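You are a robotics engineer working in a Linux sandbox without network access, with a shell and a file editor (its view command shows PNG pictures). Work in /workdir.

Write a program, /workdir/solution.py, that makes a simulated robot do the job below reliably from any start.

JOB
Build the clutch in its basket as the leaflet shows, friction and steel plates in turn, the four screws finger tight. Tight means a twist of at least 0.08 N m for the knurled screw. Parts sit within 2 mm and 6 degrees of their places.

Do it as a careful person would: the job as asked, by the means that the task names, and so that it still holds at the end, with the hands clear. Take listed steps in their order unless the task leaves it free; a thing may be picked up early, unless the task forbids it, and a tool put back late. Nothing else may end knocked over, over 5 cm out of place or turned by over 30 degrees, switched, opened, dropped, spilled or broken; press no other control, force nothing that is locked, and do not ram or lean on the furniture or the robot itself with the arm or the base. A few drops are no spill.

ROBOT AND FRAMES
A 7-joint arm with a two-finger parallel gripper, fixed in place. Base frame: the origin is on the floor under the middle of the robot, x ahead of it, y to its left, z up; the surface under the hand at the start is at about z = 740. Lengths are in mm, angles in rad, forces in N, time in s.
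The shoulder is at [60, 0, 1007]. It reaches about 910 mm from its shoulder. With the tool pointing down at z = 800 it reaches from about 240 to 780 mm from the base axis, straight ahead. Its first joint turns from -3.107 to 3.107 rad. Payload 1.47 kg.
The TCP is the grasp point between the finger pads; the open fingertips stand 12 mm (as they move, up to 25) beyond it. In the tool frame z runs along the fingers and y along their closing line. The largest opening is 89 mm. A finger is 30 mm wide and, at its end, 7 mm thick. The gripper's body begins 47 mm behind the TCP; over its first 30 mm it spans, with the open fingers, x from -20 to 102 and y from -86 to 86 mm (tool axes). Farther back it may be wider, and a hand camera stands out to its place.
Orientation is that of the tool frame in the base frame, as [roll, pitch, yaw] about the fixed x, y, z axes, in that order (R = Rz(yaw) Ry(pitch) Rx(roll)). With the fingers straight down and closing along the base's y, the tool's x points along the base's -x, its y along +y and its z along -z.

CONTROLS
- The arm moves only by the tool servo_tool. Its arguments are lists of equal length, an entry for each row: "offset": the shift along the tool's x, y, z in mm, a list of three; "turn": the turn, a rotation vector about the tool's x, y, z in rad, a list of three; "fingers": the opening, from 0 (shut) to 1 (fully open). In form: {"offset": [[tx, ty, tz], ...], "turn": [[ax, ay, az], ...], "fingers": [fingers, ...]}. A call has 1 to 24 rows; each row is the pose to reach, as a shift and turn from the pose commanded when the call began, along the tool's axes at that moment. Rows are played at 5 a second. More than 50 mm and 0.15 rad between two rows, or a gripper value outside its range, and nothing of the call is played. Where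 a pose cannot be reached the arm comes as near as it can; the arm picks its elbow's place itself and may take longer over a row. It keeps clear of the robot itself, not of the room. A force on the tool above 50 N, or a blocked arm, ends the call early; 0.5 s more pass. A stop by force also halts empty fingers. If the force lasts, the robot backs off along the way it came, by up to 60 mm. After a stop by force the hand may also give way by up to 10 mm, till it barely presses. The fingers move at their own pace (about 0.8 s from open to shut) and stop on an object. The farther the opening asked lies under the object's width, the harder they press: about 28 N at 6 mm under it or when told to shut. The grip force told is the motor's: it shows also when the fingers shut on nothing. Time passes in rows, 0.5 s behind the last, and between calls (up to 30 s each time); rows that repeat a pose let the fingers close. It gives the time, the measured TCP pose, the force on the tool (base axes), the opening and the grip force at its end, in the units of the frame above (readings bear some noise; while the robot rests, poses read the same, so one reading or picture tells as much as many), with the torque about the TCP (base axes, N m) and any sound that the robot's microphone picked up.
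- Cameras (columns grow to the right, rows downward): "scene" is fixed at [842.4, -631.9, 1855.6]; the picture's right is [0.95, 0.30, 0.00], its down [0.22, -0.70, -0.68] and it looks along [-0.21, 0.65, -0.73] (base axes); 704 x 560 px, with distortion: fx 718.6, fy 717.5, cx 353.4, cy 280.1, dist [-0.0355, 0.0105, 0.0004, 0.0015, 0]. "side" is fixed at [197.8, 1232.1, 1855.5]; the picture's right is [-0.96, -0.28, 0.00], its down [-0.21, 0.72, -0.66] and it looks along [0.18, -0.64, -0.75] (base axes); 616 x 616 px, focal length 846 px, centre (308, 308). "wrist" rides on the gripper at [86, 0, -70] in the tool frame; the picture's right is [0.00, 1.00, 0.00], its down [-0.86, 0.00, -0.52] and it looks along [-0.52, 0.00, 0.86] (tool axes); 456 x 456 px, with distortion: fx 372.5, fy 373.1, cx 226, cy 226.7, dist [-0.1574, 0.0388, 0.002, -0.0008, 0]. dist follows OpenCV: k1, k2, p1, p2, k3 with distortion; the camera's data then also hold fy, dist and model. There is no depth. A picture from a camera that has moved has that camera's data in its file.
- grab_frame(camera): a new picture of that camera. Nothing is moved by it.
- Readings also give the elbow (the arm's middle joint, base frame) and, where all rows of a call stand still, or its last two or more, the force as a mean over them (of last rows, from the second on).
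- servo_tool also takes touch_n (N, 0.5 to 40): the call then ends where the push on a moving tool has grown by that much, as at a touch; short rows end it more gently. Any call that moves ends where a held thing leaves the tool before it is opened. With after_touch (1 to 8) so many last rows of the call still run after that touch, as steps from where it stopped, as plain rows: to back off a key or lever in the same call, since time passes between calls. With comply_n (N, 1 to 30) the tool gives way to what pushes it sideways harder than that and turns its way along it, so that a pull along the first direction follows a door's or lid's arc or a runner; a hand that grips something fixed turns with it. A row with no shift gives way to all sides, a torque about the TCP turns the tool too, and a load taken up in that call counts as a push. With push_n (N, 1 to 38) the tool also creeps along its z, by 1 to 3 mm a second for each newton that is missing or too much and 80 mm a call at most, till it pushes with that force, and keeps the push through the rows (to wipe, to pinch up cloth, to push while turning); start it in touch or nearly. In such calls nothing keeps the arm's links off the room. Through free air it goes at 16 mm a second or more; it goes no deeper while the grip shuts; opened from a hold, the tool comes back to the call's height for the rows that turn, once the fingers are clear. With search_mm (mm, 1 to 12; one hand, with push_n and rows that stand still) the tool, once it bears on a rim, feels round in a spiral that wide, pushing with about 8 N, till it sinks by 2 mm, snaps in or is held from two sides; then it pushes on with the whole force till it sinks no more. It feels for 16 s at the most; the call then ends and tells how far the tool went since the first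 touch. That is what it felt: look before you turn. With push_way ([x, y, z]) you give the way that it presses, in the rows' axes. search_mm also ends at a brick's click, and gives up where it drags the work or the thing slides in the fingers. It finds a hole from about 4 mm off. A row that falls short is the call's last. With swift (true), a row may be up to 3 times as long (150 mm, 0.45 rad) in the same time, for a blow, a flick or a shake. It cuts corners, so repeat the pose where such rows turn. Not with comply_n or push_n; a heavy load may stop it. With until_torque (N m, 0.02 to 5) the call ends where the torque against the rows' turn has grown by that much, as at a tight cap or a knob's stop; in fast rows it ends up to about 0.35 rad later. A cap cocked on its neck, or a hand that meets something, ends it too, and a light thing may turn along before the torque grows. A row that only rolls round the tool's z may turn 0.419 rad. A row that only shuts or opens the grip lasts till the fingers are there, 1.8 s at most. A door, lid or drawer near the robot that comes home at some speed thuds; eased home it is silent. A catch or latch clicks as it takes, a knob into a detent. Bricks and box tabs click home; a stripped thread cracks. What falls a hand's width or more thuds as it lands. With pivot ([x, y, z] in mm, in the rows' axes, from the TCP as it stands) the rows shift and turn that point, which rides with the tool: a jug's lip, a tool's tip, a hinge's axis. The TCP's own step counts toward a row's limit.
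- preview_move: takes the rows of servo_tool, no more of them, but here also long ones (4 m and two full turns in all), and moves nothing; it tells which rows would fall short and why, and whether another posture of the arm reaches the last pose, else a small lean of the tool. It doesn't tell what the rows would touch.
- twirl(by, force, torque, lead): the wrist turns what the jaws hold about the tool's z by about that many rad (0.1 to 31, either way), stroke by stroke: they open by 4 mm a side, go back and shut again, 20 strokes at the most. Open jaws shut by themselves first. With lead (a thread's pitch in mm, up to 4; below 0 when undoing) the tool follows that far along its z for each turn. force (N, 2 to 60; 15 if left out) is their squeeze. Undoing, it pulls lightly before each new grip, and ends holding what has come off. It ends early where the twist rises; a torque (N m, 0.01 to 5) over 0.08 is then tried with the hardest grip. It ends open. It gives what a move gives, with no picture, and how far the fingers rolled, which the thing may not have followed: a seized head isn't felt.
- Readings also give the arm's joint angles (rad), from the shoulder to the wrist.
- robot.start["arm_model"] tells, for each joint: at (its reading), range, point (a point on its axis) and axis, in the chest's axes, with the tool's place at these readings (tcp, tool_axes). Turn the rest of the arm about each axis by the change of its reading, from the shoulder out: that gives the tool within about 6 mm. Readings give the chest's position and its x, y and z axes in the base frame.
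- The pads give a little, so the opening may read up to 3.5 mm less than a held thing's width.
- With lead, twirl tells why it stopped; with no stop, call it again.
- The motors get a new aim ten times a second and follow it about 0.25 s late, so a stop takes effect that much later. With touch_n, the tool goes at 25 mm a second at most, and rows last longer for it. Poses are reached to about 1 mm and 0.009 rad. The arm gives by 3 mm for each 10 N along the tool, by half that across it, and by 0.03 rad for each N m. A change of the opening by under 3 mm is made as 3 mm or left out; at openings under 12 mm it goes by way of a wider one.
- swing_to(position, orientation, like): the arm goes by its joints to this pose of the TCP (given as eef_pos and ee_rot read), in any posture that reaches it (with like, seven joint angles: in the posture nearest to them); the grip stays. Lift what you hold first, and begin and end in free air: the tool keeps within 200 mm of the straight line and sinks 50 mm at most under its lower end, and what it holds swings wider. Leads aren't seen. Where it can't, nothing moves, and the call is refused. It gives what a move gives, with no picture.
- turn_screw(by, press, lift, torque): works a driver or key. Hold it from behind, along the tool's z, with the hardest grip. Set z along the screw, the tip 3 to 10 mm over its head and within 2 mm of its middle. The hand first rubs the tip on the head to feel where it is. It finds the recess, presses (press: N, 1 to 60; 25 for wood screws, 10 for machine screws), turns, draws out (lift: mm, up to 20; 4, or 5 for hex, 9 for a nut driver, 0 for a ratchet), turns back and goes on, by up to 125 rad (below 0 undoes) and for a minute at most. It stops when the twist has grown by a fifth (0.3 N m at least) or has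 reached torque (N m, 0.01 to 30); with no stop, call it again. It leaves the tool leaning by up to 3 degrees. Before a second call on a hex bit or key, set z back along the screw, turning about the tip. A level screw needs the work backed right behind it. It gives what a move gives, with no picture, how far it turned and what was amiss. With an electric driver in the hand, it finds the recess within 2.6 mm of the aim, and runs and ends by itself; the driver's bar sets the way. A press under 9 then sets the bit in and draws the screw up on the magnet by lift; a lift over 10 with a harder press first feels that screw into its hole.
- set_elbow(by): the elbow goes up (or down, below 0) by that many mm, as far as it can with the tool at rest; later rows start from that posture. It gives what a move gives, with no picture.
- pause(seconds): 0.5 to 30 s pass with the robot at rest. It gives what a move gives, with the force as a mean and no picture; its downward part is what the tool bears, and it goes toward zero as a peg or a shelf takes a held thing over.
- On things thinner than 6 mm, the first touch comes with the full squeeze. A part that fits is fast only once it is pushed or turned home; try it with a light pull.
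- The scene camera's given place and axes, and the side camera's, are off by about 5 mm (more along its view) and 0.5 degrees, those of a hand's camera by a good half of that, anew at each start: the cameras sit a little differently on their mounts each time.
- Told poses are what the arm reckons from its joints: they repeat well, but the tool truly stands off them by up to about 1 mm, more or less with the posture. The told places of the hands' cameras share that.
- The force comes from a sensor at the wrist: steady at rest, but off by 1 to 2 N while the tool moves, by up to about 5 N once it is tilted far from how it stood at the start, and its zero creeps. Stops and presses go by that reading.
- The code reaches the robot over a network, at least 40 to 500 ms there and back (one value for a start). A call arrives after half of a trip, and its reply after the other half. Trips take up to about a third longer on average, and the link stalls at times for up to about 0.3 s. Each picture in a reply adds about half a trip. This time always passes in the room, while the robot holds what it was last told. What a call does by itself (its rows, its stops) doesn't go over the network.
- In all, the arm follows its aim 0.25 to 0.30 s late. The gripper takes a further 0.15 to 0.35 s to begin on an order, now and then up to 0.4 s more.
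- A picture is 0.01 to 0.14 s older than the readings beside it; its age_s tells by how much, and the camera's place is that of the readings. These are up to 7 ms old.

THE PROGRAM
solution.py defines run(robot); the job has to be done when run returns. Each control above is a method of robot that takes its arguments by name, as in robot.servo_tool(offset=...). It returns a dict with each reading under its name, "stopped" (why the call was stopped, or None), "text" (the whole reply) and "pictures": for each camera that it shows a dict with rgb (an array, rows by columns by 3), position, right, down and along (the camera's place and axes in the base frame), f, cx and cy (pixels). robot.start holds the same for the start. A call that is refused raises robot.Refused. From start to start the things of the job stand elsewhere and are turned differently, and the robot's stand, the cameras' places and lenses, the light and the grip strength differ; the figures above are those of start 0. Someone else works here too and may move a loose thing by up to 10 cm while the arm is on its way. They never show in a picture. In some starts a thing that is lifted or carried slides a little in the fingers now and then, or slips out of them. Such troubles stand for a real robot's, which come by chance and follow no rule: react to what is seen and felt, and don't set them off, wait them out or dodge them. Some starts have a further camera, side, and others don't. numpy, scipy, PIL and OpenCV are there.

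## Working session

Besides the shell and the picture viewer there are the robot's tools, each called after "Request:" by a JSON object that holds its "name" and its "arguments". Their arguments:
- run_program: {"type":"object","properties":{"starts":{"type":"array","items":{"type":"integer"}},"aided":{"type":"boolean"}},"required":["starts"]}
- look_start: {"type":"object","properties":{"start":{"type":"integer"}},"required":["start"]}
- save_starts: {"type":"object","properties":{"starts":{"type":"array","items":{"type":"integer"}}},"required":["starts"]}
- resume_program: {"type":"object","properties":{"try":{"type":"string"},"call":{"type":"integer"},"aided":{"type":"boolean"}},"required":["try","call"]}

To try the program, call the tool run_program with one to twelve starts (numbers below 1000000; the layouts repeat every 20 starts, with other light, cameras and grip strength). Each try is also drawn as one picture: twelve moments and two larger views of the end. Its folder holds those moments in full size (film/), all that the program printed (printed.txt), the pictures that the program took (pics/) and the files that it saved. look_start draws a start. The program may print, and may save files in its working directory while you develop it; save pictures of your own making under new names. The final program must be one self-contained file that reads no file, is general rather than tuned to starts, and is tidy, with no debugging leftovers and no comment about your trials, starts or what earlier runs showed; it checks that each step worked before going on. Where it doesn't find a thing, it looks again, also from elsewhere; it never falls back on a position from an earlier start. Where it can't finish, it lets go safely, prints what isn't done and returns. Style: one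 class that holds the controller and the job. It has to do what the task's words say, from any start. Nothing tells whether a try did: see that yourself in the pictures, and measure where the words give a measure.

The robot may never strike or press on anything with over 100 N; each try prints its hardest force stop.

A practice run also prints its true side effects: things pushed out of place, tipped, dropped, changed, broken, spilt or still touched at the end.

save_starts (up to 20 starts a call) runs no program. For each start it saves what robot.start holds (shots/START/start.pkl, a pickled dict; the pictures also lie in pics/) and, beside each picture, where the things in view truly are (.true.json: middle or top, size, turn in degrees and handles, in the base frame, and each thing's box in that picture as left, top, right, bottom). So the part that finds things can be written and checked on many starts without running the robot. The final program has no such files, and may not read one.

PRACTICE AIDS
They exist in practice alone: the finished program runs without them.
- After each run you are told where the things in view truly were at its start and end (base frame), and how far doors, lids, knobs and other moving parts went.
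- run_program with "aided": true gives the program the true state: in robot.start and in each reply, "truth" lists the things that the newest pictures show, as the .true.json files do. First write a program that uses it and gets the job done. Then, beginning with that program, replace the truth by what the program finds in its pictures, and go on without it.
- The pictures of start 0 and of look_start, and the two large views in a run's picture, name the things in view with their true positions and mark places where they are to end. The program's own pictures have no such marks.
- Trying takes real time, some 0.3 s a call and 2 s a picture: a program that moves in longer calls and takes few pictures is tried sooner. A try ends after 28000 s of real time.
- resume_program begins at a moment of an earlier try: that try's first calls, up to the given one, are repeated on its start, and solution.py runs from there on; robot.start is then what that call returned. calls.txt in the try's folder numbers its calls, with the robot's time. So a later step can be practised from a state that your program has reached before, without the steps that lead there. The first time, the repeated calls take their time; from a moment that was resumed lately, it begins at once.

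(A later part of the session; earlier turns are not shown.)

```bash
cd /workdir && cat src/f_bench.py src/g_rods.py
```

```text
# ---------------------------------------------------------------- the bench

def local_grid(chart, half, yaw):
    """Coordinates along and across yaw of the cells of a square kernel."""
    span = np.arange(-int(half / chart.step), int(half / chart.step) + 1) * chart.step
    return span * np.cos(yaw) + span[:, None] * np.sin(yaw), span[:, None] * np.cos(yaw) - span * np.sin(yaw)


def best_turned(image, chart, kernel, half, yaws, least, apart, most, allowed=1.0):
    """Places and yaws at which a kernel, a function of local x and y, answers best."""
    scores = []
    for yaw in yaws:
        weights = kernel(*local_grid(chart, half, yaw)).astype(np.float32)
        scores.append(cv2.filter2D(image, -1, 2 * weights / abs(weights).sum(), borderType=cv2.BORDER_CONSTANT))
    turn = np.argmax(scores, axis=0)
    return [(place, yaws[turn[cell_of(chart, place)]])
            for place, _ in peaks_of(np.max(scores, axis=0) * allowed, chart, least, apart, most)]


def find_blocks(views, basket, facing):
    """The two boards and the two racks, each with its place, yaw, half sizes and height."""
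    chart = make_chart(basket, 600, 2.0)
    wood, blocks = mosaic(views, "wood", chart, basket[2] + 10), []
    for half, heights in (((147.5, 131.7), (6,)), ((150, 24), (8, 20))):

        def border(x, y):
            outside = np.maximum(abs(x) - half[0], abs(y) - half[1])
            return -np.clip(outside / 2, -1, 1) * (abs(outside) < 6)

        for place, yaw in best_turned(wood, chart, border, 215, facing + rad(np.arange(-8, 8.1)), 0.5, 150, 2):
            fits = [fit_outline(views, rectangle(*half, height, 12), np.r_[place, basket[2]], about_z(yaw),
                                lean=1e4, height=50, stages=(3, 2)) for height in heights]
            best = int(np.argmax([fit.match for fit in fits]))
            blocks.append(Thing(place=fits[best].place, axes=fits[best].axes, half=half, height=heights[best]))
    return blocks


def find_leaflet(views, basket, facing):
    """Middle and yaw of the leaflet's foot, a long edge behind the basket with bright paper beyond it."""
    chart = make_chart(basket + 250 * heading(facing), 450, 2.0)
    plain = mosaic(views, "plain", chart, basket[2])
    light, near = mosaic(views, "light", chart, basket[2]), (plain > 0.7).astype(np.float32)
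    contrast = near * np.clip(light - blur(light * near, 5) / (blur(near, 5) + 1e-3), -0.25, 0.25)
    behind = (chart_points(chart) - basket[:2]) @ heading(facing)[:2] > 110
    found = best_turned(contrast, chart, lambda x, y: np.sign(x) * (abs(x) < 6) * (abs(y) < 212), 215,
                        facing + rad(np.arange(-45, 45.1, 1)), 0.12, 50, 1, behind)
    return Thing(place=found[0][0], yaw=found[0][1]) if found else None


# ---------------------------------------------------------------- flat parts

def fit_flat(views, name, place, axes=None, **ties):
    """Measures a flat part near a pose; its match tells how well it shows."""
    kind = FLAT[name]
    if axes is None:
        rims = np.vstack([arc(radius, kind.rim[0]) for radius in kind.rim[1]])
        place = fit_outline(views, rims, place, np.eye(3), height=1.0, stages=(3, 2)).place
        axes = about_z(best_yaw(views, kind.outline, place, 2 * np.pi / kind.fold) if kind.fold else 0.0)
    return Thing(name=name, **vars(fit_outline(views, kind.outline, place, axes, **ties)))


def find_flat(views, name, chart, feet, most, allowed=1.0):
    """Parts of one kind within a chart, their foot at one of several heights; the best first."""
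    kind, found = FLAT[name], []
    for foot in feet:
        level, radii = kind.rim
        colour = band_mean(mosaic(views, kind.colour, chart, foot + level), chart, *kind.band)
        score = ring_map(views, chart, foot + level, radii) * ramp(colour, 0.3, 0.7) * allowed
        for place, _ in peaks_of(score, chart, 0.3, kind.radius, most + 1):
            found.append(fit_flat(views, name, np.r_[place, foot]))
    return apart([part for part in found if part.match > 0.45], kind.radius)[:most]


def colour_share(views, kind, place):
    """How much a flat part's own colour shows where it should."""
    points = arc(np.mean(kind.band), kind.rim[0])[:, :3] + place
    return np.mean([sample(getattr(view, kind.colour), project(view, points)) for view in views])


def apart(parts, distance):
    """The best matches, without those that lie on a better one."""
    kept = []
    for part in sorted(parts, key=lambda part: -part.match):
        if all(np.linalg.norm(part.place[:2] - other.place[:2]) > distance for other in kept):
            kept.append(part)
    return kept


# ---------------------------------------------------------------- springs, screws and the pin
# A rod is a stack of drums (from, to, radius) about its axis, which points up once it is built in.
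# Its holds are the drums by which it may be gripped; slope is the rise of its axis as it lies.
# Its faces are pairs of ends that may be pinched, with the least and most room from axis to finger.

def rod_kind(drums, colour, holds, faces, extra=(), coiled=False, slope=0.0):
    """Edge points and body points (x, y, z, side area, end area) in axes whose x faces the camera."""
    edges, body = list(extra), []
    for low, high, radius in drums:
        edges += [arc(radius, z, int(3.5 * radius)) for z in (low, high)]
        edges += [segment((0, y, low), (0, y, high), int((high - low) / 1.8) + 1) for y in (radius, -radius)]
        across = (np.arange(int(radius)) + 0.5) / int(radius) * 2 * radius - radius
        along = segment((0, 0, low), (0, 0, high), int((high - low) / 2) + 1)[:, 2]
        cell = 2 * radius / len(across)
        body += [(0, y, z, cell * (high - low) / len(along), 0) for y in across for z in along]
        body += [(x, y, z, 0, cell ** 2) for x in across for y in across for z in (low, high)
                 if np.hypot(x, y) < radius]
    kind = Thing(drums=np.array(drums, float), colour=colour, holds=holds, faces=faces, coiled=coiled,
                 slope=slope, edges=np.vstack(edges), body=np.array(body), slants=np.linspace(-1, 1, 81))
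    weights = [rod_weights(kind, slant) for slant in kind.slants]
    kind.edge_weights, kind.body_weights = (np.array(w) for w in zip(*weights))
    return kind


def hidden(points, drums, sight):
    """Which points lie behind one of the drums, as seen along sight (which has no y)."""
    x, y, z = points[:, :1], points[:, 1:2], points[:, 2:3]
    width = np.sqrt(np.maximum((drums[:, 2] - 0.15) ** 2 - y * y, 0))
    ends = np.sort([(drums[:, 0] + 0.1 - z) / sight[2], (drums[:, 1] - 0.1 - z) / sight[2]], axis=0)
    enter = np.maximum(np.maximum((-width - x) / sight[0], ends[0]), 0)
    return np.minimum((width - x) / sight[0], ends[1]) > enter + 0.05


def rod_weights(kind, slant):
    """Seen length of each edge point and seen area of each body point; slant is the cosine to the axis."""
    sight = np.array([np.sqrt(1.0001 - slant ** 2), 0, slant + 1e-4])
    length = np.linalg.norm(np.cross(kind.edges[:, 3:], sight), axis=1)
    side_line = abs(kind.edges[:, 5]) > 0.9
    edges = length * ~hidden(kind.edges, kind.drums, sight).any(1)
    edges *= np.where(side_line, 1.0, 0.4 + 0.6 * np.maximum(abs(slant), abs(kind.edges[:, 4])))
    if kind.coiled:
        edges *= ramp(abs(slant), 0.5, 0.85)
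    x, z = kind.body[:, 0], kind.body[:, 2]
    own = np.argmax((kind.drums[:, 0] <= z[:, None]) & (z[:, None] <= kind.drums[:, 1])
                    & (np.hypot(x, kind.body[:, 1])[:, None] < kind.drums[:, 2]), axis=1)
    covered = hidden(kind.body, kind.drums, sight) & (own[:, None] != np.arange(len(kind.drums)))
    outer_half = x * slant * (z - kind.drums[own, :2].mean(1)) <= 0
    area = kind.body[:, 3] * sight[0] + kind.body[:, 4] * abs(slant) * outer_half
    return edges, area * ~covered.any(1)


RECESS = arc(2.3, 10.5, 10)
ROD = {
    "spring": rod_kind([(-14.5, 14.5, 8.3)], "steel", [(-14.5, 14.5, 8.3)], [(-14.5, 14.5, -3, 4)],
                       extra=[arc(6.2, z, 22) for z in (-14.5, 14.5)], coiled=True),
    "screw": rod_kind([(-10.5, 0.5, 2.45), (0.5, 2.5, 8.4), (2.5, 10.5, 7.8)], "brass",
                      [(-10.5, 0.5, 2.45), (0.5, 10.5, 8.1)], [(0.5, 10.5, 3.2, 4.8)], extra=[RECESS], slope=-0.052),
    "pin": rod_kind([(-23, -7, 4), (-7, -4, 11), (-4, 23, 4.8)], "steel", [(-4, 23, 4.8)], [(-7, -4, 5.8, 7.8)]),
}


def rod_in_view(kind, view, places, axes):
    """For several poses of a rod: its edges and body in the base frame, with their weights."""
    sight = unit(view.eye - places)
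    slant = (sight * axes).sum(1)
    side = unit(np.cross(axes, sight + [1e-5, 2e-5, 0]))
    frames = np.stack([np.cross(side, axes), side, axes], 1)
    row = np.rint((slant + 1) * 40).astype(int)
    edges = np.concatenate([kind.edges[:, :3] @ frames + places[:, None], kind.edges[:, 3:] @ frames], 2)
    return edges, kind.edge_weights[row], kind.body[:, :3] @ frames + places[:, None], kind.body_weights[row]


def rod_score(kind, views, places, axes):
    """How much of the pictures each pose explains, and the most that it could."""
    score, full = 0.0, 0.0
    for view in views:
        edges, lengths, body, areas = rod_in_view(kind, view, places, axes)
        pixels = project(view, body)
        seen = sample(view.seen, pixels)
        lengths = lengths * sample(view.seen, project(view, edges[..., :3]))
        score = score + (lengths * (agreement(view, edges) - EDGE_COST)).sum(1)
        score = score + AREA_WORTH * (areas * seen * (sample(getattr(view, kind.colour), pixels) - 0.4)).sum(1)
        full = full + (1 - EDGE_COST) * lengths.sum(1) + AREA_WORTH * 0.6 * (areas * seen).sum(1)
    return score, np.maximum(full, 30)


EDGE_COST, AREA_WORTH = 0.2, 0.3


def rod_directions(kind):
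    rings = [(0, 24), (15, 24), (35, 16), (62, 8), (90, 1)]
    if not kind.coiled:
        rings += [(-rise, count) for rise, count in rings[1:]]
    return np.array([np.cos(rad(rise)) * heading(2 * np.pi * k / count) + np.sin(rad(rise)) * UP
                     for rise, count in rings for k in range(count // 2 if kind.coiled and not rise else count)])


def underside(kind, axes):
    """How far a rod reaches below its middle."""
    rise = np.asarray(axes)[..., 2:]
    level = np.sqrt(np.maximum(1 - rise ** 2, 0))
    return np.max([kind.drums[:, 2] * level - kind.drums[:, end] * rise for end in (0, 1)], axis=(0, -1))


def scan_rod(kind, views, near, within, axes, floor):
    """For each direction, the place within a box about near where the rod fits best, and its score."""
    spans = [np.arange(-size, size + 0.1, 1.0) for size in within]
    places = near + np.stack(np.meshgrid(*spans), -1).reshape(-1, 3)
    scores = np.zeros((len(axes), len(places)), np.float32)
    for view in views:
        middle, cells = project(view, near), project(view, places)
        half = int(25 * view.pinhole[0, 0] / np.linalg.norm(near - view.eye) * 1.2)
        reach_px = int(abs(cells - middle).max()) + 2
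        corner = np.rint(middle).astype(int) - reach_px - half
        colour = (getattr(view, kind.colour) - 0.4) * view.seen * AREA_WORTH
        maps = cv2.warpAffine(np.dstack([blur(view.field, 0.8), colour]), np.c_[np.eye(2), -corner],
                              (2 * (reach_px + half) + 1,) * 2)
        edges, lengths, body, areas = rod_in_view(kind, view, np.tile(near, (len(axes), 1)), axes)
        pixels, normal = in_picture(view, edges)
        spots = np.rint(np.concatenate([pixels, project(view, body)], 1) - middle + half).astype(int).clip(0, 2 * half)
        values = np.zeros(spots.shape[:2] + (3,), np.float32)
        values[:, :len(kind.edges), :2] = lengths[..., None] * doubled(normal)
        values[:, len(kind.edges):, 2] = areas
        for i in range(len(axes)):
            template = np.zeros((2 * half + 1, 2 * half + 1, 3), np.float32)
            np.add.at(template, (spots[i, :, 1], spots[i, :, 0]), values[i])
            answer = cv2.matchTemplate(maps, template, cv2.TM_CCORR)
            scores[i] += sample(answer, cells - corner - half) - 0.5 * EDGE_COST * lengths[i].sum()
    scores[places[:, 2] - underside(kind, axes)[:, None] < floor - 3] = -np.inf
    return places[scores.argmax(1)], scores.max(1)


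def climb(score, state, steps, rounds=9, tries=60):
    """Random search for the best state, in narrowing steps."""
    random = np.random.default_rng(0)
    for _ in range(rounds):
        states = state + steps * np.vstack([np.zeros(len(state)), random.normal(size=(tries, len(state)))])
        order = np.argsort(-score(states))
        states = np.array([states[order[0]], states[order[:6]].mean(0)])
        state, steps = states[score(states).argmax()], steps * 0.75
    return state


def rod_axes(axis):
    """Axes with z along a rod and y level."""
    side = unit(np.cross(UP, axis)) if abs(axis[2]) < 0.9999 else np.array([0.0, 1.0, 0.0])
    return np.column_stack([np.cross(side, axis), side, axis])


def rod_at(name, views, place, axis):
    score, full = rod_score(ROD[name], views, place[None], axis[None])
    return Thing(name=name, place=place, axes=rod_axes(axis), score=score[0], match=score[0] / full[0])


def sunk(kind, states, floor):
    """How far poses (place and axis) reach into the floor, beyond what may be an error of the pictures."""
    return np.maximum(floor - 1 - states[:, 2] + underside(kind, unit(states[:, 3:6])), 0)


def refine_rod(name, views, place, axis, floor, turn=0.12):
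    score = lambda s: rod_score(ROD[name], views, s[:, :3], unit(s[:, 3:]))[0] - 20 * sunk(ROD[name], s, floor)
    state = climb(score, np.r_[place, axis], np.r_[[0.6] * 3, [turn] * 3])
    return rod_at(name, views, state[:3], unit(state[3:]))


def coil_match(views, states):
    """How well the wire of a spring shows, for states of place, axis and turn about the axis."""
    turns = np.arange(0, 7.01, 1 / 20)
    height = np.interp(turns, [0, 1, 6, 7], [-13.9, -11.7, 11.7, 13.9])[:, None]
    axis = unit(states[:, None, 3:6])
    first = unit(np.cross(axis, UP))
    angle = (2 * np.pi * turns + states[:, 6:])[..., None]
    outward = np.cos(angle) * first + np.sin(angle) * np.cross(axis, first)
    wire = states[:, None, :3] + 7.3 * outward + height * axis
    along, total = unit(np.gradient(wire, axis=1)), 0.0
    for view in views:
        sight = unit(view.eye - wire)
        across = unit(np.cross(along, sight))
        weight = ramp((outward * sight).sum(-1), -0.6, -0.2)
        shown = sum(agreement(view, np.concatenate([wire + side * across, along], -1)) for side in (1.1, -1.1)) / 2
        total = total + (weight * shown).sum(1) / weight.sum(1)
    return total / len(views)


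def refine_coil(views, rod, floor):
    """A spring seen from the side gives its slope away only by its wire."""
    level = unit(rod.axes[:, 2] * [1, 1, 0])
    score = lambda states: coil_match(views, states) - 0.05 * sunk(ROD["spring"], states, floor)
    states = np.array([climb(score, np.r_[rod.place, unit(level + rise * UP), turn],
                             np.array([0.5, 0.5, 0.7, 0.04, 0.04, 0.1, 0.5]), 7, 36)
                       for rise in (-0.3, 0, 0.3, rod.axes[2, 2]) for turn in np.arange(4) * np.pi / 2])
    best = states[score(states).argmax()]
    return rod_at("spring", views, best[:3], unit(best[3:6]))


def fit_rod(views, names, near, floor, within=(9, 9, 18)):
    """The kind and pose of rod that explain the pictures best around a place."""
    fits = []
    for name in names:
        axes = rod_directions(ROD[name])
        places, scores = scan_rod(ROD[name], views, near, within, axes, floor)
        for _ in range(3):
            best = scores.argmax()
            fits.append(refine_rod(name, views, places[best], axes[best], floor))
            scores[axes @ axes[best] > np.cos(rad(25))] = -np.inf
    rod = max(fits, key=lambda fit: fit.score)
    if ROD[rod.name].coiled and abs(rod.axes[2, 2]) < 0.8:
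        rod = refine_coil(views, rod, floor)
    axis, slope = rod.axes[:, 2], ROD[rod.name].slope
    if rod.name == "screw" and axis[2] < -0.85:
        head_up = refine_rod("screw", views, rod.place + 5 * (axis - UP), UP, floor, turn=0)
        if match(views, moved(RECESS, head_up.place)) > 0.62:
            return head_up
    if abs(axis[2]) > np.cos(rad(7)):
        return refine_rod(rod.name, views, rod.place, UP * np.sign(axis[2]), floor, turn=0)
    if abs(axis[2] - slope) < 0.08:
        return rod_at(rod.name, views, rod.place, unit(unit(axis * [1, 1, 0]) + slope * UP))
    return rod


def beside(view, solids):
    """1 in the pixels that these solids leave free."""
    mask = np.zeros((SIDE, SIDE), np.uint8)
    for points in solids:
        cv2.fillConvexPoly(mask, cv2.convexHull(project(view, points).round().clip(-2000, 2000).astype(np.int32)), 1)
    return 1 - grow(mask, 3)


def blank_out(view, solids):
    """A copy of a view in which these solids have lost their colour."""
    kept = beside(view, solids)
    return Thing(**{**vars(view), "steel": view.steel * kept, "brass": view.brass * kept})


def mask_out(view, solids):
    """A copy of a view in which these solids hide what lies behind them."""
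    kept = beside(view, solids)
    return Thing(**{**vars(view), "seen": view.seen * kept, "field": view.field * kept[..., None]})


def spot_rods(views, chart, table, colour, allowed):
    """Places where the pictures agree on a lump of this colour and of a rod's size."""
    x, y = local_grid(chart, 27, 0)
    sectors = [((abs(np.hypot(x, y) - 23) < 3) & (abs(wrap(np.arctan2(y, x) - side, np.pi)) < 0.25)).astype(np.float32)
               for side in np.arange(8) * np.pi / 8]
    heights, lumps = table + np.array([7, 15, 23, 31, 41]), []
    for z in heights:
        share = mosaic(views, colour, chart, z)
        around_it = np.max([cv2.filter2D(share, -1, sector / sector.sum()) for sector in sectors], axis=0)
        lumps.append(band_mean(share, chart, 0, 7) - 0.5 * around_it)
    level = np.argmax(lumps, axis=0)
    return [Thing(name=colour, place=np.r_[place, heights[level[cell_of(chart, place)]]], match=value)
            for place, value in peaks_of(np.max(lumps, axis=0) * allowed, chart, 0.3, 24, 10)]


# ---------------------------------------------------------------- second looks

def refit_level(view, part):
    """A part as one picture shows it, if it has kept its height and its attitude."""
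    if part.name in FLAT:
        return fit_flat([view], part.name, part.place, part.axes, lean=1e4, height=30, spin=1e3, stages=(4, 2, 1.5))
    axis = part.axes[:, 2]
    score = lambda places: rod_score(ROD[part.name], [view], places, np.tile(axis, (len(places), 1)))[0]
    return rod_at(part.name, [view], climb(score, part.place, np.array([1.2, 1.2, 0])), axis)


def refit_held(view, part, sags):
    """A part in the fingers, which may have swung between their faces or slid along one of the sags."""
    if part.name in FLAT:
        fits = [fit_flat([view], part.name, part.place + view.tool @ [x, 0, z], part.axes,
                         lean=15, height=0.4, stages=(5, 3, 1.5, 1.5)) for x in (0, -3, 3) for z in (0, -3, 3, -6, 6)]
        return max(fits, key=lambda fit: fit.match - 0.01 * np.linalg.norm(fit.place - part.place))
    hinge, axis = view.tool[:, 1], part.axes[:, 2]
    across = unit(np.cross(hinge, part.place - view.eye))

    def pose(states):
        shift, side, swing = np.split(states, 3, axis=-1)
        return part.place + shift * across + side * hinge, unit(axis + np.tan(swing) * np.cross(hinge, axis))

    def score(states):
        doubt = abs(states[:, 0]) + (states[:, 1] / 0.4) ** 2 + 18 * np.minimum(abs(states[:, 2]) / 0.1, 1)
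        return rod_score(ROD[part.name], [view], *pose(states))[0] - doubt

    states = np.array([(shift, 0, swing) for shift in np.arange(-8, 8.1, 0.5) for swing in np.arange(-6, 7) * 0.1])
    state = states[score(states).argmax()]
    state = climb(score, state, np.array([0.4, 0.2, 0.05 * (state[2] != 0)]))
    found = rod_at(part.name, [view], *pose(state))
    found.axes = turned(hinge * state[2]) @ part.axes
    sag = max(sags, key=lambda way: state[0] * way @ across)
    if abs(state[0]) > 1 and np.sign(state[0]) * sag @ across > 0.4:
        found.place = found.place + state[0] * (sag / (sag @ across) - across)
    return found
```

```bash
cd /workdir && cat src/h_plan.py
```

```text
# ---------------------------------------------------------------- obstacles
# A solid is a set of points; it stands for the column under them, up to the highest.

MARGINS = (0, 1, 2, 4, 7)
HEADROOM = np.array([0.7, 1.1, 1.5, 2.0])
COMFORT = np.array([0.0, 0.6, 0.9, 1.0])


def drum(radius, z, x=0.0, y=0.0):
    return arc(radius, z, 12 + int(radius))[:, :3] + [x, y, 0]


def slab(half_x, half_y, z, x=0.0, y=0.0):
    return np.array([(x + i * half_x, y + j * half_y, z) for i in (-1, 1) for j in (-1, 1)], float)


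def posed(solids, thing):
    return [points @ thing.axes.T + thing.place for points in solids]


def basket_solids(basket):
    wall = [arc(r, 76.5, 3, a, rad(7.5))[:, :3] for a in rad(np.arange(0, 360, 5)) for r in (58.4, 62.2)]
    return posed([slab(75, 75, 10), drum(68.5, 40), drum(59, 45), drum(10.1, 65)]
                 + [drum(6.5, 15, x, y) for x in (-63, 63) for y in (-63, 63)]
                 + [np.vstack(pair) for pair in zip(wall[::2], wall[1::2])], basket)


def block_solids(block):
    if block.height == 6:
        extras = [slab(60, 3.8, 16, x, y + side) for x in (-78, 78) for y in (-73, 73) for side in (-27.5, 27.5)]
    elif block.height == 8:
        extras = [drum(5.2, 20, x) for x in (-129, -79, -29, 21)] + [slab(3, 23, 17, x) for x in (83, 107)]
    else:
        extras = [drum(8, 27, 126), drum(5, 33, 126)]
    return posed([slab(*block.half, block.height)] + extras, block)


def leaflet_solids(leaflet, table):
    steps = [slab(30, 225, 12 + 1.9 * back, back + 15) for back in range(0, 150, 10)]
    return posed(steps, Thing(place=np.r_[leaflet.place, table], axes=about_z(leaflet.yaw)))


def part_solids(part):
    if part.name in ROD:
        return posed([np.vstack([drum(radius, low), drum(radius, high)])
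                      for low, high, radius in ROD[part.name].drums], part)
    if part.name not in FLAT:
        return [drum(16, 20) + part.place]
    posts = [(x, y) for x in (-19.1, 19.1) for y in (-19.1, 19.1)]
    shapes = {"hub": [drum(56.1, 4), drum(45.6, 24.5)] + [drum(4.8, 42, *post) for post in posts],
              "pressure plate": [np.vstack([drum(56.3, 20), drum(36, 0)]), drum(11.8, 30)]}
    kind = FLAT[part.name]
    return posed(shapes.get(part.name, [np.vstack([drum(kind.radius, z) for z in (0, kind.height)])]), part)


def make_terrain(centre, table, solids):
    """Heights of all that stands on the table, widened by each of the margins."""
    chart = make_chart(centre, 640, 1.0)
    heights = np.full(chart.size, table, np.float32)
    for points in sorted(solids, key=lambda points: points[:, 2].max()):
        hull = cv2.convexHull(np.rint(8 * chart_cells(chart, points)).astype(np.int32))
        cv2.fillConvexPoly(heights, hull, float(points[:, 2].max()), shift=3)
    return Thing(chart=chart, heights=np.array([grow(heights, margin) for margin in MARGINS]),
                 wide=cv2.dilate(heights, np.ones((33, 33))))


def finger_profile(gap):
    """The rim of a finger's face, as x and z in the tool frame."""
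    tip, a = tip_length(gap), rad(np.arange(0, 91, 22.5))
    half = np.vstack([np.c_[np.arange(1, 12, 2), np.full(6, tip)],
                      np.c_[11.5 + 3.5 * np.sin(a), tip - 3.5 + 3.5 * np.cos(a)],
                      np.c_[np.full(15, 15), tip - np.arange(5.5, 42, 2.5)]])
    return np.vstack([half[::-1] * [-1, 1], half])


def hand_points(*gaps):
    """Points on the hand for all openings between these: close ones on the fingers, sparse ones behind."""
    boxes = np.array([hand_boxes(gap) for gap in gaps])
    boxes = np.stack([boxes[..., ::2].min(0), boxes[..., 1::2].max(0)], -1)[::2]
    spaced = lambda low, high, step: np.linspace(low, high, int((high - low) / step) + 2)
    profile, groups = finger_profile(max(gaps, key=tip_length)), []
    for i, (x, y, z) in enumerate(np.vstack([boxes, [[(-50, 50), (0, 50), (-300, -150)]]])):
        step = 3 if i < 2 else 9 if i < len(boxes) else 16
        if i:
            profile = np.array([(a, b) for a in spaced(*x, step) for b in spaced(*z, step) if a in x or b == z[1]])
        groups.append([(a, side * b, c) for a, c in profile for b in spaced(*y, step) for side in (1, -1)])
    return Thing(close=np.vstack(groups[:2]), sparse=np.vstack(groups[2:]))


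def sinking(heights, chart, points, places, axes):
    """For each pose, how far the lowest of the points lies under the heights."""
    world = points @ np.swapaxes(axes, 1, 2) + places[:, None]
    rows, columns = cell_of(chart, world)
    return (heights[..., rows, columns] - world[..., 2]).max(-1)


def lift_needed(terrain, hand, places, axes):
    """For each margin and pose, how far the hand has to be raised to be clear."""
    close = sinking(terrain.heights[:-1], terrain.chart, hand.close, places, axes) + HEADROOM[:, None]
    return np.maximum(close, sinking(terrain.heights[-1], terrain.chart, hand.sparse, places, axes) + 5)


def hidden_share(terrain, point, eye):
    """How much of the sight of a small thing is blocked, from 0 to 1."""
    starts = point + np.vstack([drum(7, 0)[::4], [0, 0, 7]])
    lines = starts[:, None] + np.arange(2, 160, 2)[:, None] * unit(eye - point)
    return ramp((terrain.heights[0][cell_of(terrain.chart, lines)] > lines[..., 2]).sum(1), 0, 8).mean()


# ---------------------------------------------------------------- grips
# A grip is the tool's pose in the part's axes, with the openings: width, before, to hold, to let go.

def flat_grips(name):
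    width, free, hold, release, tips, level, offsets = {
        "washer": (37.8, 47, 30, 45, (-2.5, 0.8), 2, [0]),
        "hub": (63.6, 73, 50, 71, (28,), 36, [45]),
        "friction plate": (None, -7, 5, -3, (-2.8, 0.8), 1.5, range(0, 45, 9)),
        "steel plate": (73.2, -5, 5, -3, (-3.0, 0.8), 1, range(-10, 16, 5)),
        "bearing": (23.8, 33, 16, 29, (-1.5, 0.8), 3, [0]),
        "pressure plate": (23.6, 34, 12, 29, (21.5,), 26, range(0, 90, 15))}[name]
    inside, grips = free < 0, []
    for tilt in (0, 12, 24, 36, 42, 48, 54, 60):
        for rank, tip in enumerate(tips):
            for offset in offsets:
                off_tooth = abs(offset) / 30 if name == "steel plate" else 0
                if off_tooth and tilt < 24:
                    continue
                axes, gap = tool_axes(0, rad(tilt)), width or 75
                rim = np.insert(finger_profile(gap), 1, 0, axis=1) @ axes.T
                chord = rim[rim[:, 2] < rim[:, 2].min() + level - tip + 0.5, 0]
                gap = width or 2 * np.sqrt(46.1 ** 2 - (np.ptp(chord) / 2) ** 2) - 14
                rim = np.insert(finger_profile(gap + 2 * inside), 1, 0, axis=1) @ axes.T
                place = np.array([-(chord.min() + chord.max()) / 2, 0, tip - rim[:, 2].min()])
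                grips.append(Thing(place=about_z(rad(offset)) @ place, axes=about_z(rad(offset)) @ axes,
                                   width=gap, free=free + inside * gap, hold=hold + inside * gap + 7 * off_tooth,
                                   release=release + inside * gap, inside=inside,
                                   merit=-tilt / (30 if inside else 60) - rank - off_tooth))
    return grips


def pad_depth(points, gap):
    """How far points (x and z in the tool frame) lie within the face of a finger."""
    x, z = abs(points[..., 0]) - 11.5, points[..., 1] - tip_length(gap) + 3.5
    return 3.5 - np.hypot(np.maximum(x, 0), np.maximum(z, 0)) - np.minimum(np.maximum(x, z), 0)


def rod_grips(name):
    drums, grips = ROD[name].drums, []
    x, z = (g.ravel() for g in np.meshgrid(np.arange(-15, 15.1, 3), np.arange(-12, 16, 1.5)))
    for low, high, radius in ROD[name].holds:
        width = 2 * radius
        middles = np.c_[x, tip_length(width) + z]
        for tilt in rad(np.arange(-180, 180, 10)):
            along, across = np.array([np.sin(tilt), -np.cos(tilt)]), np.array([np.cos(tilt), np.sin(tilt)])
            span = np.arange(low + 0.25, high, 0.5) - (low + high) / 2
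            depth = pad_depth(middles[:, None] + span[:, None] * along, width)
            contact = 0.5 * ramp(depth, 0, 3.5).sum(1)
            room = np.full(len(middles), 3.0)
            for other in drums[drums[:, 2] > radius + 1]:
                face = np.array([(s - (low + high) / 2) * along + r * across for s in np.linspace(*other[:2], 5)
                                 for r in np.linspace(-other[2], other[2], 9)])
                room = np.minimum(room, -pad_depth(middles[:, None] + face, width).max(1))
            enough = min(9, (0.75 if radius > 3 else 0.55) * (high - low))
            merits = 3 * np.minimum(contact / enough - 1, 0) + 0.4 * (room - 3) - 0.01 * abs(x)
            for i in np.flatnonzero((contact > 0.4 * enough) & (room > 0.8) & (contact < 2.1 * enough)):
                axes = tool_axes(0, tilt)
                grips.append(Thing(place=(low + high) / 2 * UP - axes @ np.insert(middles[i], 1, 0), axes=axes,
                                   width=width, free=max(width + 7, 13), hold=max(width - 8, 0),
                                   release=max(width + 5, 13), inside=False, merit=merits[i]))
    return grips


def face_grips(name):
    """Grips that close along a rod's axis, for one that lies where the fingers cannot get beside it."""
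    grips = []
    for low, high, least, most in ROD[name].faces:
        width = high - low
        for x, z in np.ndindex(13, 16):
            middle = np.array([3.0 * x - 18, tip_length(width) + z - 7.6])
            room = -pad_depth(middle, width)
            for side in (1, -1) if least <= room <= most else ():
                axes = np.array([[0.0, 0.0, side], [1.0, 0.0, 0.0], [0.0, side, 0.0]])
                grips.append(Thing(place=(low + high) / 2 * UP - axes @ np.insert(middle, 1, 0), axes=axes,
                                   width=width, free=width + 10, hold=max(width - 8, 0), release=max(width + 6, 13),
                                   inside=False, merit=-1 - (room - least) / (most - least) - 0.03 * abs(middle[0])))
    return grips


def awkward_ways(part, grips):
    """Further ways to take a rod: by its ends, or askew so that the closing fingers turn it."""
    yield part, face_grips(part.name)
    drums, (low, high, radius) = ROD[part.name].drums, ROD[part.name].holds[-1]
    middle = (low + high) / 2
    for turn in (0.3, -0.3, 0.6, -0.6):
        axes = about_z(turn) @ part.axes
        span = 2 * max(abs((drums[:, :2] - middle) * np.sin(turn)).max(1) + drums[:, 2] * np.cos(turn))
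        yield (Thing(name=part.name, place=part.place + middle * (part.axes - axes)[:, 2], axes=axes),
               [Thing(**{**vars(grip), "free": span + 6}) for grip in grips if grip.width == 2 * radius])


def like_poses(part):
    """The axes in which a part would look the same."""
    fold = (FLAT[part.name].fold if part.name in FLAT else 0) or 24
    turns = np.array([about_z(2 * np.pi * k / fold) for k in range(fold)])
    if part.name == "spring":
        turns = np.vstack([turns, turns * [1, -1, -1]])
    return part.axes @ turns


def best_pose(scene, hand, grip, place, poses, slack, hint):
    """The best way to bring a grip to a part in one of these poses, at most slack above it; or None."""
    axes = poses @ grip.axes
    places = place + poses @ grip.place
    usable = (abs(axes[:, 2, 1]) < 0.25) & (axes[:, 2, 2] < 0.05) & (axes[:, 2, 0] > -0.65)
    if not usable.any():
        return None
    axes, places, poses = axes[usable], places[usable], poses[usable]
    lifts = np.maximum(lift_needed(scene.terrain, hand, places, axes), 0)
    yaws = wrap(np.arctan2(axes[:, 0, 1], -axes[:, 1, 1]) - bearing(place))
    tilts = np.arctan2(axes[:, 2, 0], -axes[:, 2, 2])
    merits = COMFORT[:, None] - 0.03 * lifts - 0.04 * abs(yaws) - 0.15 * np.maximum(-tilts, tilts - 0.6).clip(0)
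    for shunned in scene.shunned:
        alike = (axes * shunned.axes).sum((1, 2)) > 2.85
        merits -= 0.7 * alike * (np.linalg.norm(places - shunned.place, axis=1) < 20)
    merits[lifts > slack] = -np.inf
    for i in np.argsort(-merits.max(0)):
        if merits[:, i].max() <= hint:
            break
        key = (*np.round(np.r_[yaws[i], tilts[i]], 1), *np.round(place / 10))
        lift = lifts[merits[:, i].argmax(), i]
        if key not in scene.unreached and all(posture(scene.arm, places[i] + up * UP, axes[i]) is not None
                                              for up in (0, 25)):
            return Thing(place=places[i], axes=axes[i], pose=poses[i], lift=lift, merit=merits[:, i].max())
        scene.unreached.add(key)
    return None


def plan_move(scene, part, grips, goals):
    """The best grip that takes a part from where it is to one of the goals; or None."""
    best, hands, poses = Thing(merit=-np.inf, grip=None), {}, like_poses(part)
    for grip in sorted(grips, key=lambda grip: -grip.merit):
        spare = best.merit - grip.merit
        if spare > 1.85:
            break
        if grip.width not in hands:
            hands[grip.width] = hand_points(grip.width, grip.free), hand_points(grip.width, grip.release)
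        pick = best_pose(scene, hands[grip.width][0], grip, part.place, poses, scene.leeway, spare - 1)
        for goal in goals if pick else []:
            put = best_pose(scene, hands[grip.width][1], grip, goal.place, goal.poses, goal.slack,
                            best.merit - grip.merit - pick.merit + goal.cost)
            if put:
                best = Thing(merit=grip.merit + pick.merit + put.merit - goal.cost, grip=grip, pick=pick, put=put,
                             goal=goal)
    return best if best.grip else None
```

```bash
cd /workdir && sed -n 1,400p src/i_job.py
```

```text
# ---------------------------------------------------------------- the job

TABLE = 740.0
ORDER = (["washer", "hub"] + ["friction plate", "steel plate"] * 3
         + ["friction plate", "pin", "bearing", "pressure plate"] + ["spring"] * 4 + ["screw"] * 4)
# The height of each part's seat above the table, how far above it the part may be let go,
# and how well its edges and its colour have to show there.
SEATS = {"washer": (45, 14, 0.55, 0.3), "hub": (48, 8, 0.5, 0.4), "friction plate": (52, 27, 0.36, 0.12),
         "steel plate": (52, 27, 0.33, 0.6), "pin": (72, 9, 0.45, 0), "bearing": (68, 22, 0.42, 0.5),
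         "pressure plate": (57, 12, 0.55, 0.5), "spring": (74, 17, 0.57, 0), "screw": (95, 0.1, 0.6, 0)}
PLATES = ("friction plate", "steel plate")
SCREW_HOME = 89.5
PITCH = 1.0
TIGHT = 0.14
# The edges by which a rod is known once it is built in.
CROWNS = {"pin": np.vstack([arc(4.8, 23, 20), arc(11, -4, 28)]),
          "spring": np.vstack([arc(8.3, 14.5, 28), arc(6.2, 14.5, 20)]),
          "screw": np.vstack([arc(7.7, 10.5, 36), RECESS])}


class ClutchBuilder:
    """Finds the parts with the wrist camera and builds them in, one by one, checking each."""

    def __init__(self, robot):
        self.robot, self.arm, self.held = robot, arm_from(robot.start), None
        self.note(robot.start)
        self.opening = self.gap
        self.mount, self.grey, self.table = np.zeros(6), None, TABLE
        self.basket = self.facing = self.leaflet = self.overview = self.terrain = None
        self.blocks, self.loose, self.built, self.shunned, self.surveys, self.tight = [], [], [], [], 0, 0
        self.grips = {name: flat_grips(name) if name in FLAT else rod_grips(name) for name in SEATS}

    # ------------------------------------------------------------ moving

    def note(self, reply):
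        """Takes in a reply; tells whether the call ran to its end."""
        self.reply, self.gap = reply, reply["finger_gap"]
        self.place, self.joints = np.array(reply["eef_pos"], float), np.array(reply["joint angles"], float)
        self.axes = Rotation.from_euler("xyz", reply["ee_rot"]).as_matrix()
        if reply["stopped"] and self.held:
            self.held.stops.append(self.place + self.axes @ self.held.place)
        return not reply["stopped"]

    def play(self, offsets, turns, **options):
        fingers = [float(np.clip(self.opening / FULL_GAP, 0, 1))] * len(offsets)
        return self.note(self.robot.servo_tool(offset=np.asarray(offsets, float).tolist(), fingers=fingers,
                                               turn=np.asarray(turns, float).tolist(), **options))

    def move(self, place, axes=None, step=40, **options):
        """Moves the tool in a straight line."""
        axes = self.axes if axes is None else axes
        offset, turn = self.axes.T @ (place - self.place), turn_between(self.axes, axes)
        count = min(int(max(np.linalg.norm(offset) / step, np.linalg.norm(turn) / 0.12)) + 1, 23)
        shares = np.minimum(np.arange(1, count + 2) / count, 1)[:, None]
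        return self.play(shares * offset, shares * turn, **options)

    def align(self, place, axes):
        """Moves to a pose in free air and corrects what the arm missed."""
        for _ in range(3):
            self.move(place, axes)
            if np.linalg.norm((self.place - place) * [1, 1, 0.3]) < 0.35:
                break

    def grip(self, opening):
        self.opening = opening
        self.play(np.zeros((2, 3)), np.zeros((2, 3)))

    def creep(self, place, axes, step):
        """Moves on until the tool is there or truly touches something."""
        free = self.reply["wrist_force"][2]
        for _ in range(3):
            if self.move(place, axes, step, touch_n=4):
                return True
            if self.place[2] - place[2] < 1 or self.reply["wrist_force"][2] - free > 1.5:
                break
        return False

    def lower(self, place, axes, first):
        """Goes straight down to a pose, with care from first mm above it; tells how far it fell short."""
        if self.place[2] > place[2] + first + 8:
            self.align(np.r_[place[:2], self.place[2]], axes)
            self.creep(place + first * UP, axes, 6)
        if not self.reply["stopped"]:
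            self.align(np.r_[place[:2], self.place[2]], axes)
            self.creep(place, axes, 2)
        return self.place[2] - place[2]

    def clearance(self, places, axes):
        """For each pose, the room under the hand and what it holds."""
        hand = hand_points(self.gap)
        points = [hand.close[::9], hand.sparse[::2]] + (part_solids(self.held) if self.held else [])
        return -sinking(self.terrain.wide, self.terrain.chart, np.vstack(points), np.array(places), np.array(axes))

    def above(self, place, axes, least=0):
        """A place straight above, clear of everything around as far as the arm reaches."""
        lift = max(least, 14 - self.clearance([place], [axes])[0])
        while lift > 25 and posture(self.arm, place + lift * UP, axes) is None:
            lift = max(lift - 8, 25)
        return place + lift * UP

    def rise(self, least=0):
        place = self.above(self.place, self.axes, least)
        if place[2] > self.place[2] + 3:
            self.move(place, step=25)

    def stop_at(self, place, axes):
        joints = posture(self.arm, place, axes)
        return None if joints is None else Thing(place=place, axes=axes, joints=joints)

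    def stop_with(self, joints):
        place, axes = forward(self.arm, joints)[:2]
        return Thing(place=place, axes=axes, joints=joints)

    def is_clear(self, start, end):
        poses = [forward(self.arm, start.joints + share * (end.joints - start.joints))[:2]
                 for share in np.linspace(0, 1, 8 + int(14 * abs(end.joints - start.joints).max()))]
        room = self.clearance(*zip(*poses))
        return room.min() > min(8, room[0] - 1.5, room[-1] - 1.5)

    def stops_over(self, end):
        """Stops above another one that have a clear way to it, the nearest first."""
        inward = heading(bearing(end.place))
        stops = [self.stop_at(end.place - min(back, max(reach(end.place) - 380, 0)) * inward + up * UP, end.axes)
                 for back, up in ((0, 50), (50, 50), (0, 110), (100, 100), (100, 180), (170, 180))]
        stops += [self.stop_with(end.joints - raised * np.eye(7)[1]) for raised in (0.15, 0.3, 0.45)]
        stops = [stop for stop in stops if stop and self.is_clear(end, stop)]
        return sorted(stops, key=lambda stop: np.linalg.norm(stop.place - end.place))

    def route_to(self, goal):
        """The stops of the most direct clear way to a goal; none if there is no such way."""
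        here = Thing(place=self.place, axes=self.axes, joints=self.joints)
        if self.is_clear(here, goal):
            return [goal]
        starts, ends = [here] + self.stops_over(here), [goal] + self.stops_over(goal)
        for i, j in sorted(np.ndindex(len(starts), len(ends)), key=sum)[1:]:
            if self.is_clear(starts[i], ends[j]):
                return [starts[i]] * (i > 0) + [ends[j]] * (j > 0) + [goal]
        return []

    def steer(self, stop):
        """Follows the joints' way to a stop in small steps of the tool."""
        count = int(abs(stop.joints - self.joints).sum() / 0.11) + 1
        steps = [self.stop_with(joints) for joints in np.linspace(self.joints, stop.joints, count + 1)[1:]]
        for rows in np.array_split(steps, count // 18 + 1):
            if not self.play([self.axes.T @ (row.place - self.place) for row in [*rows, rows[-1]]],
                             [turn_between(self.axes, row.axes) for row in [*rows, rows[-1]]]):
                return False
        log('   steered', count, self.place - stop.place, self.joints - stop.joints)  #D
        return self.move(stop.place, stop.axes) and np.linalg.norm(self.place - stop.place) < 5

    def swing(self, stop):
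        """Swings by the joints, in halves where the tool would stray far from the straight line."""
        middle = self.stop_with((self.joints + stop.joints) / 2)
        if (np.linalg.norm(middle.place - (self.place + stop.place) / 2) > 110
                or middle.place[2] < min(self.place[2], stop.place[2]) - 25):
            return self.swing(middle) and self.swing(stop)
        try:
            return self.note(self.robot.swing_to(position=stop.place.tolist(), orientation=angles_of(stop.axes),
                                                 like=stop.joints.tolist()))
        except self.robot.Refused:
            log('REFUSED', self.place, stop.place, self.joints, stop.joints, DEV.why)  #D
            return bool(self.held) and self.steer(stop)

    def travel(self, place, axes):
        """Swings to a pose in free air by a clear way; tells whether it got there."""
        goal = self.stop_at(place, axes)
        if goal is None:
            return False
        self.rise()
        route = self.route_to(goal)
        if not route: log('NO ROUTE', self.place, place)  #D
        return bool(route) and all(self.swing(stop) for stop in route)

    # ------------------------------------------------------------ looking

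    def look(self):
        self.note(self.robot.pause(seconds=0.5))
        picture = self.robot.grab_frame(camera="wrist")["pictures"]["wrist"]
        view = make_view(picture, self.place, self.gap, self.mount)
        if self.grey is None:
            self.grey = table_grey(view)
        paint(view, self.grey)
        keep_view(self, view)  #D
        return view

    def told(self, view, place, axes):
        """A tool pose, measured in the newest view, as the arm's own readings have it."""
        turn = self.axes @ view.tool.T
        return self.place + turn @ (place - view.place), turn @ axes

    def look_down(self, point, height, yaw):
        """A picture straight down from a height above the table, as near over a point as the arm gets."""
        axes = tool_axes(yaw, rad(31.2))
        for inward in range(0, 200, 30):
            place = np.r_[point[:2], self.table + height] - inward * heading(bearing(point)) - axes @ CAMERA_AT
            if posture(self.arm, place, axes) is not None:
                return self.look() if self.travel(place, axes) else None
        return None

    def study(self, point, count, distance=105):
        """Close pictures of a point from several sides, as little hidden as can be."""
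        options = []
        for yaw in bearing(point) + rad(np.arange(-150, 151, 30)):
            for tilt in (-0.25, 0, 0.3, 0.6, 0.9, 1.15):
                axes = tool_axes(yaw, tilt)
                places = point - np.array([[distance], [distance + 35], [distance + 80]]) * axes[:, 2]
                for place in places[self.clearance(places, [axes] * 3) > 14][:1]:
                    eye = place + axes @ CAMERA_AT
                    slant = np.arccos(unit(eye - point)[2])
                    merit = (-2 * hidden_share(self.terrain, point, eye) - np.linalg.norm(eye - point) / 150
                             - 1.5 * max(0.42 - slant, slant - 0.7, 0) - 0.1 * abs(tilt)
                             - 0.08 * abs(wrap(yaw - yaw_and_tilt(self.axes)[0])))
                    options.append(Thing(place=place, axes=axes, sight=unit(eye - point), merit=merit,
                                         yaw=yaw - bearing(point)))
        chosen, views = [], []
        while options and len(chosen) < count + 3:
            spread = lambda option: min([0.7] + [np.linalg.norm(option.sight - other.sight) for other in chosen])
            options.sort(key=lambda option: option.merit + 2.5 * spread(option))
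            best = options.pop()
            if posture(self.arm, best.place, best.axes) is not None:
                chosen.append(best)
        chosen[:count] = sorted(chosen[:count], key=lambda option: option.yaw, reverse=bool(self.joints[6] < 0))
        for option in chosen:
            if len(views) < count and self.travel(option.place, option.axes):
                views.append(self.look())
        return views

    def study_basket(self, point, count, distance=105):
        views = [self.register(view) for view in self.study(np.r_[point[:2], self.table + 85], count, distance)]
        if not views:
            raise RuntimeError("the camera cannot be brought over the basket")
        return views

    def register(self, view):
        """Corrects a view's place by the basket and the large parts in it."""
        outlines = [carried(np.vstack([WALL, BASE]), self.basket.place, self.basket.axes)]
        for part in self.built:
            if part.name in ("hub", "pressure plate"):
                outlines.append(carried(POST_TOPS if part.name == "hub" else FLAT[part.name].outline,
                                        part.place, part.axes))
        outline, centre = np.vstack(outlines), self.basket.place + 76 * UP
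        shown = mask_out(view, [np.vstack(part_solids(self.in_hand(view)))] if self.held else [])
        sight = rays(view, project(view, centre) + best_shift(shown, outline, 9))
        fits = [fit_outline([shown], moved(outline, -centre), first, np.eye(3), lean=1e4, height=0.5, spin=50,
                            stages=(4, 2, 1.5)) for first in (centre, view.eye + np.linalg.norm(centre - view.eye) * sight)]
        fit = max(fits, key=lambda fit: fit.match - 0.01 * np.linalg.norm(fit.place - centre))
        log('   reg', fit.place - centre, round(np.degrees(turn_between(np.eye(3), fit.axes)[2]), 2), round(fit.match, 2))  #D
        if fit.match > 0.2:
            view.place, view.tool = centre + fit.axes.T @ (view.place - fit.place), fit.axes.T @ view.tool
            set_mount(view, self.mount)
        return view

    # ------------------------------------------------------------ the bench

    def map_out(self, without=None):
        """Draws up what stands on the table."""
        wall = Thing(place=(self.basket.place + 170 * heading(self.facing))[:2], yaw=self.facing)
        solids = basket_solids(self.basket) + leaflet_solids(self.leaflet or wall, self.table)
        solids += sum(map(block_solids, self.blocks), [])
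        solids += sum((part_solids(part) for part in self.loose + self.built if part is not without), [])
        self.terrain = make_terrain(self.basket.place, self.table, solids)

    def find_basket(self):
        """Finds the basket from high up, then measures it and the camera's mount from close by."""
        scene = self.robot.start["pictures"]["scene"]
        eye, along = np.array(scene["position"]), np.array(scene["along"])
        middle = eye + along * (TABLE - eye[2]) / along[2]
        self.terrain = make_terrain(middle, TABLE + 85, [])
        for yaw in bearing(middle) + np.array([0, 0.45, -0.45]):
            self.overview = self.look_down(SHOULDER + (reach(middle) + 40) * heading(yaw), 550, yaw)
            for place in spot_basket(self.overview, TABLE) if self.overview else []:
                views = []
                for side, distance, tilt in ((0, 120, 0.6), (-1.75, 100, 0), (0, 130, 0), (1.75, 100, 0)):
                    for more in (0, 0.25, 0.5):
                        axes = tool_axes(bearing(place) + side * (1 - more), tilt + more)
                        if self.travel(place + 50 * UP - (distance + 40 * more) * axes[:, 2], axes):
                            views.append(self.look())
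                            break
                if len(views) < 3:
                    continue
                pose, mount, quality = calibrate(views + [self.overview], place)
                log('basket', pose, mount, round(quality, 2))  #D
                if quality > 0.6:
                    self.basket, self.mount, self.table = Thing(place=pose[:3], axes=about_z(pose[3])), mount, pose[2]
                    self.facing = bearing(pose) + wrap(pose[3] - bearing(pose), np.pi / 2)
                    return self.map_out()
        raise RuntimeError("the basket was not found")

    def feel_height(self):
        """Touches the top of the shaft, so that the heights in pictures agree with the fingertips."""
        axes = tool_axes(bearing(self.basket.place), 0)
        place = self.basket.place + (65 + tip_length(3)) * UP
        if self.travel(place + 50 * UP, axes):
            self.grip(3)
            place, axes = self.told(self.look(), place, axes)
            self.lower(place - 4 * UP, axes, 12)
            self.move(self.place - UP)
            error = self.place[2] - place[2]
            log('touch', round(error, 2), self.reply['wrist_force'])  #D
            if abs(error) < 3:
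                self.mount[2] -= error
                self.table = self.basket.place[2] = self.table + error
            self.rise(45)
            self.grip(FULL_GAP)

    def on_bench(self, chart):
        """Where in a chart a loose thing may lie: not off the table's front edge, nor under the leaflet."""
        points, ahead = chart_points(chart), heading(self.facing)[:2]
        corners = [posed([slab(*block.half, 0)], block)[0][:, :2] @ ahead for block in self.blocks]
        front = np.min(corners) if corners else self.basket.place[:2] @ ahead - 300
        allowed = (points @ ahead > front - 50) & (np.linalg.norm(points - SHOULDER[:2], axis=2) < 920)
        if self.leaflet:
            offsets = (points - self.leaflet.place) @ about_z(self.leaflet.yaw)[:2, :2]
            allowed &= (offsets[..., 0] < 0) | (abs(offsets[..., 1]) > 215)
        return allowed

    def missing(self, *names):
        return sum(ORDER.count(name) - sum(part.name == name for part in self.built + self.loose) for name in names)

    def survey(self):
        """Looks over the whole bench, each time from other places than before."""
        rows, turn = [((-150, 50), 0), ((-230, -60, 110), 0.4), ((-200, -20, 150), -0.4)][self.surveys % 3]
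        across = np.arange(-360, 361, 180) if self.surveys % 3 == 0 else np.arange(-450, 451, 180)
        self.surveys += 1
        views = [self.look_down(self.basket.place + about_z(self.facing) @ [depth, side * (-1) ** (row + 1), 0],
                                360, self.facing + turn) for row, depth in enumerate(rows) for side in across]
        views = [view for view in views if view]
        self.blocks = max(find_blocks(views, self.basket.place, self.facing), self.blocks, key=len)
        self.leaflet = self.leaflet or find_leaflet(views + [self.overview], self.basket.place, self.facing)
        log('survey', len(views), len(self.blocks), self.leaflet)  #D
        self.search(views, make_chart(self.basket.place, 600, 1.25))

    def look_about(self, place):
        """Looks for what is missing around a place."""
        log('look about', place)  #D
        views = [self.look_down(place + 70 * heading(self.facing + side), 330, self.facing + wrap(side, np.pi))
                 for side in (-1.2, 0, 1.2, np.pi)]
        self.search([view for view in views if view], make_chart(place, 230, 1.25))

    def search(self, views, chart):
        """Adds to the list of loose parts the missing ones that these pictures show."""
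        if not views:
            return
        allowed = self.on_bench(chart) & (np.linalg.norm(chart_points(chart) - self.basket.place[:2], axis=2) > 64)
        for name, kind in FLAT.items():
            for feet in ([kind.foot], {0, 6, 12, 20} - {kind.foot}):
                if self.missing(name) > 0:
                    found = find_flat(views, name, chart, [self.table + foot for foot in feet], kind.count, allowed)
                    self.loose += [part for part in found if not self.is_taken(part)][:self.missing(name)]
        washers = sum((part_solids(part) for part in self.loose if part.name == "washer"), [])
        views = [blank_out(view, washers) for view in views]
        lumps = [lump for colour in ("steel", "brass") for lump in spot_rods(views, chart, self.table, colour, allowed)
                 if not self.is_taken(lump)]
        log('  flat', [(p.name[:5], round(float(p.match), 2)) for p in self.loose if p.name in FLAT], '\n  lumps', [(p.name[0], *p.place.round().astype(int), round(p.match, 2)) for p in lumps])  #D
        self.loose += [lump for lump in lumps if lump.match > 0.8]
        for lump in lumps:
            self.strike(lump)
            if self.missing(*(name for name, kind in ROD.items() if kind.colour == lump.name)) > 0:
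                self.measure(lump)
        self.map_out()

    def is_taken(self, find):
        """Whether a find is just a part that is already known."""
        for part in self.loose:
            distance = np.linalg.norm((part.place - find.place)[:2])
            if distance < (45 if part.name in ("hub", "pressure plate") and find.name not in FLAT else 11):
                return True
        return False

    def strike(self, part):
        self.loose = [other for other in self.loose if other is not part]

    def measure(self, rough):
        """Replaces a loose part, or a lump that may be one, by what close pictures show there."""
        self.strike(rough)
        self.map_out()
        if rough.name in FLAT:
            views = self.study(rough.place + FLAT[rough.name].rim[0] * UP, 2, 120)
            found = views and find_flat(views, rough.name, make_chart(rough.place, 100, 1.0), [rough.place[2]], 1)
            part = found and found[0]
        else:
            names = [name for name, kind in ROD.items() if rough.name in (name, kind.colour)]
            views = self.study(rough.place, 3)
            part = views and fit_rod(views, names, rough.place, self.table)
        if part: log_part(self, 'fit', part)  #D
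        if not part or part.match < 0.4:
            return None
        part.failures = getattr(rough, "failures", 0)
        self.loose = [other for other in self.loose if np.linalg.norm(other.place - part.place) > 8] + [part]
        return part

    def look_inside(self, name):
        """Looks for a part that lies in or on the basket."""
        views = self.study_basket(self.basket.place, 3, 130)
        chart = make_chart(self.basket.place, 130, 1.0)
        if name in FLAT:
            self.loose += find_flat(views, name, chart, self.table + np.arange(45, 100, 5), 1)
            log('look inside', [(p.place, p.match) for p in self.loose if p.name == name])  #D
```

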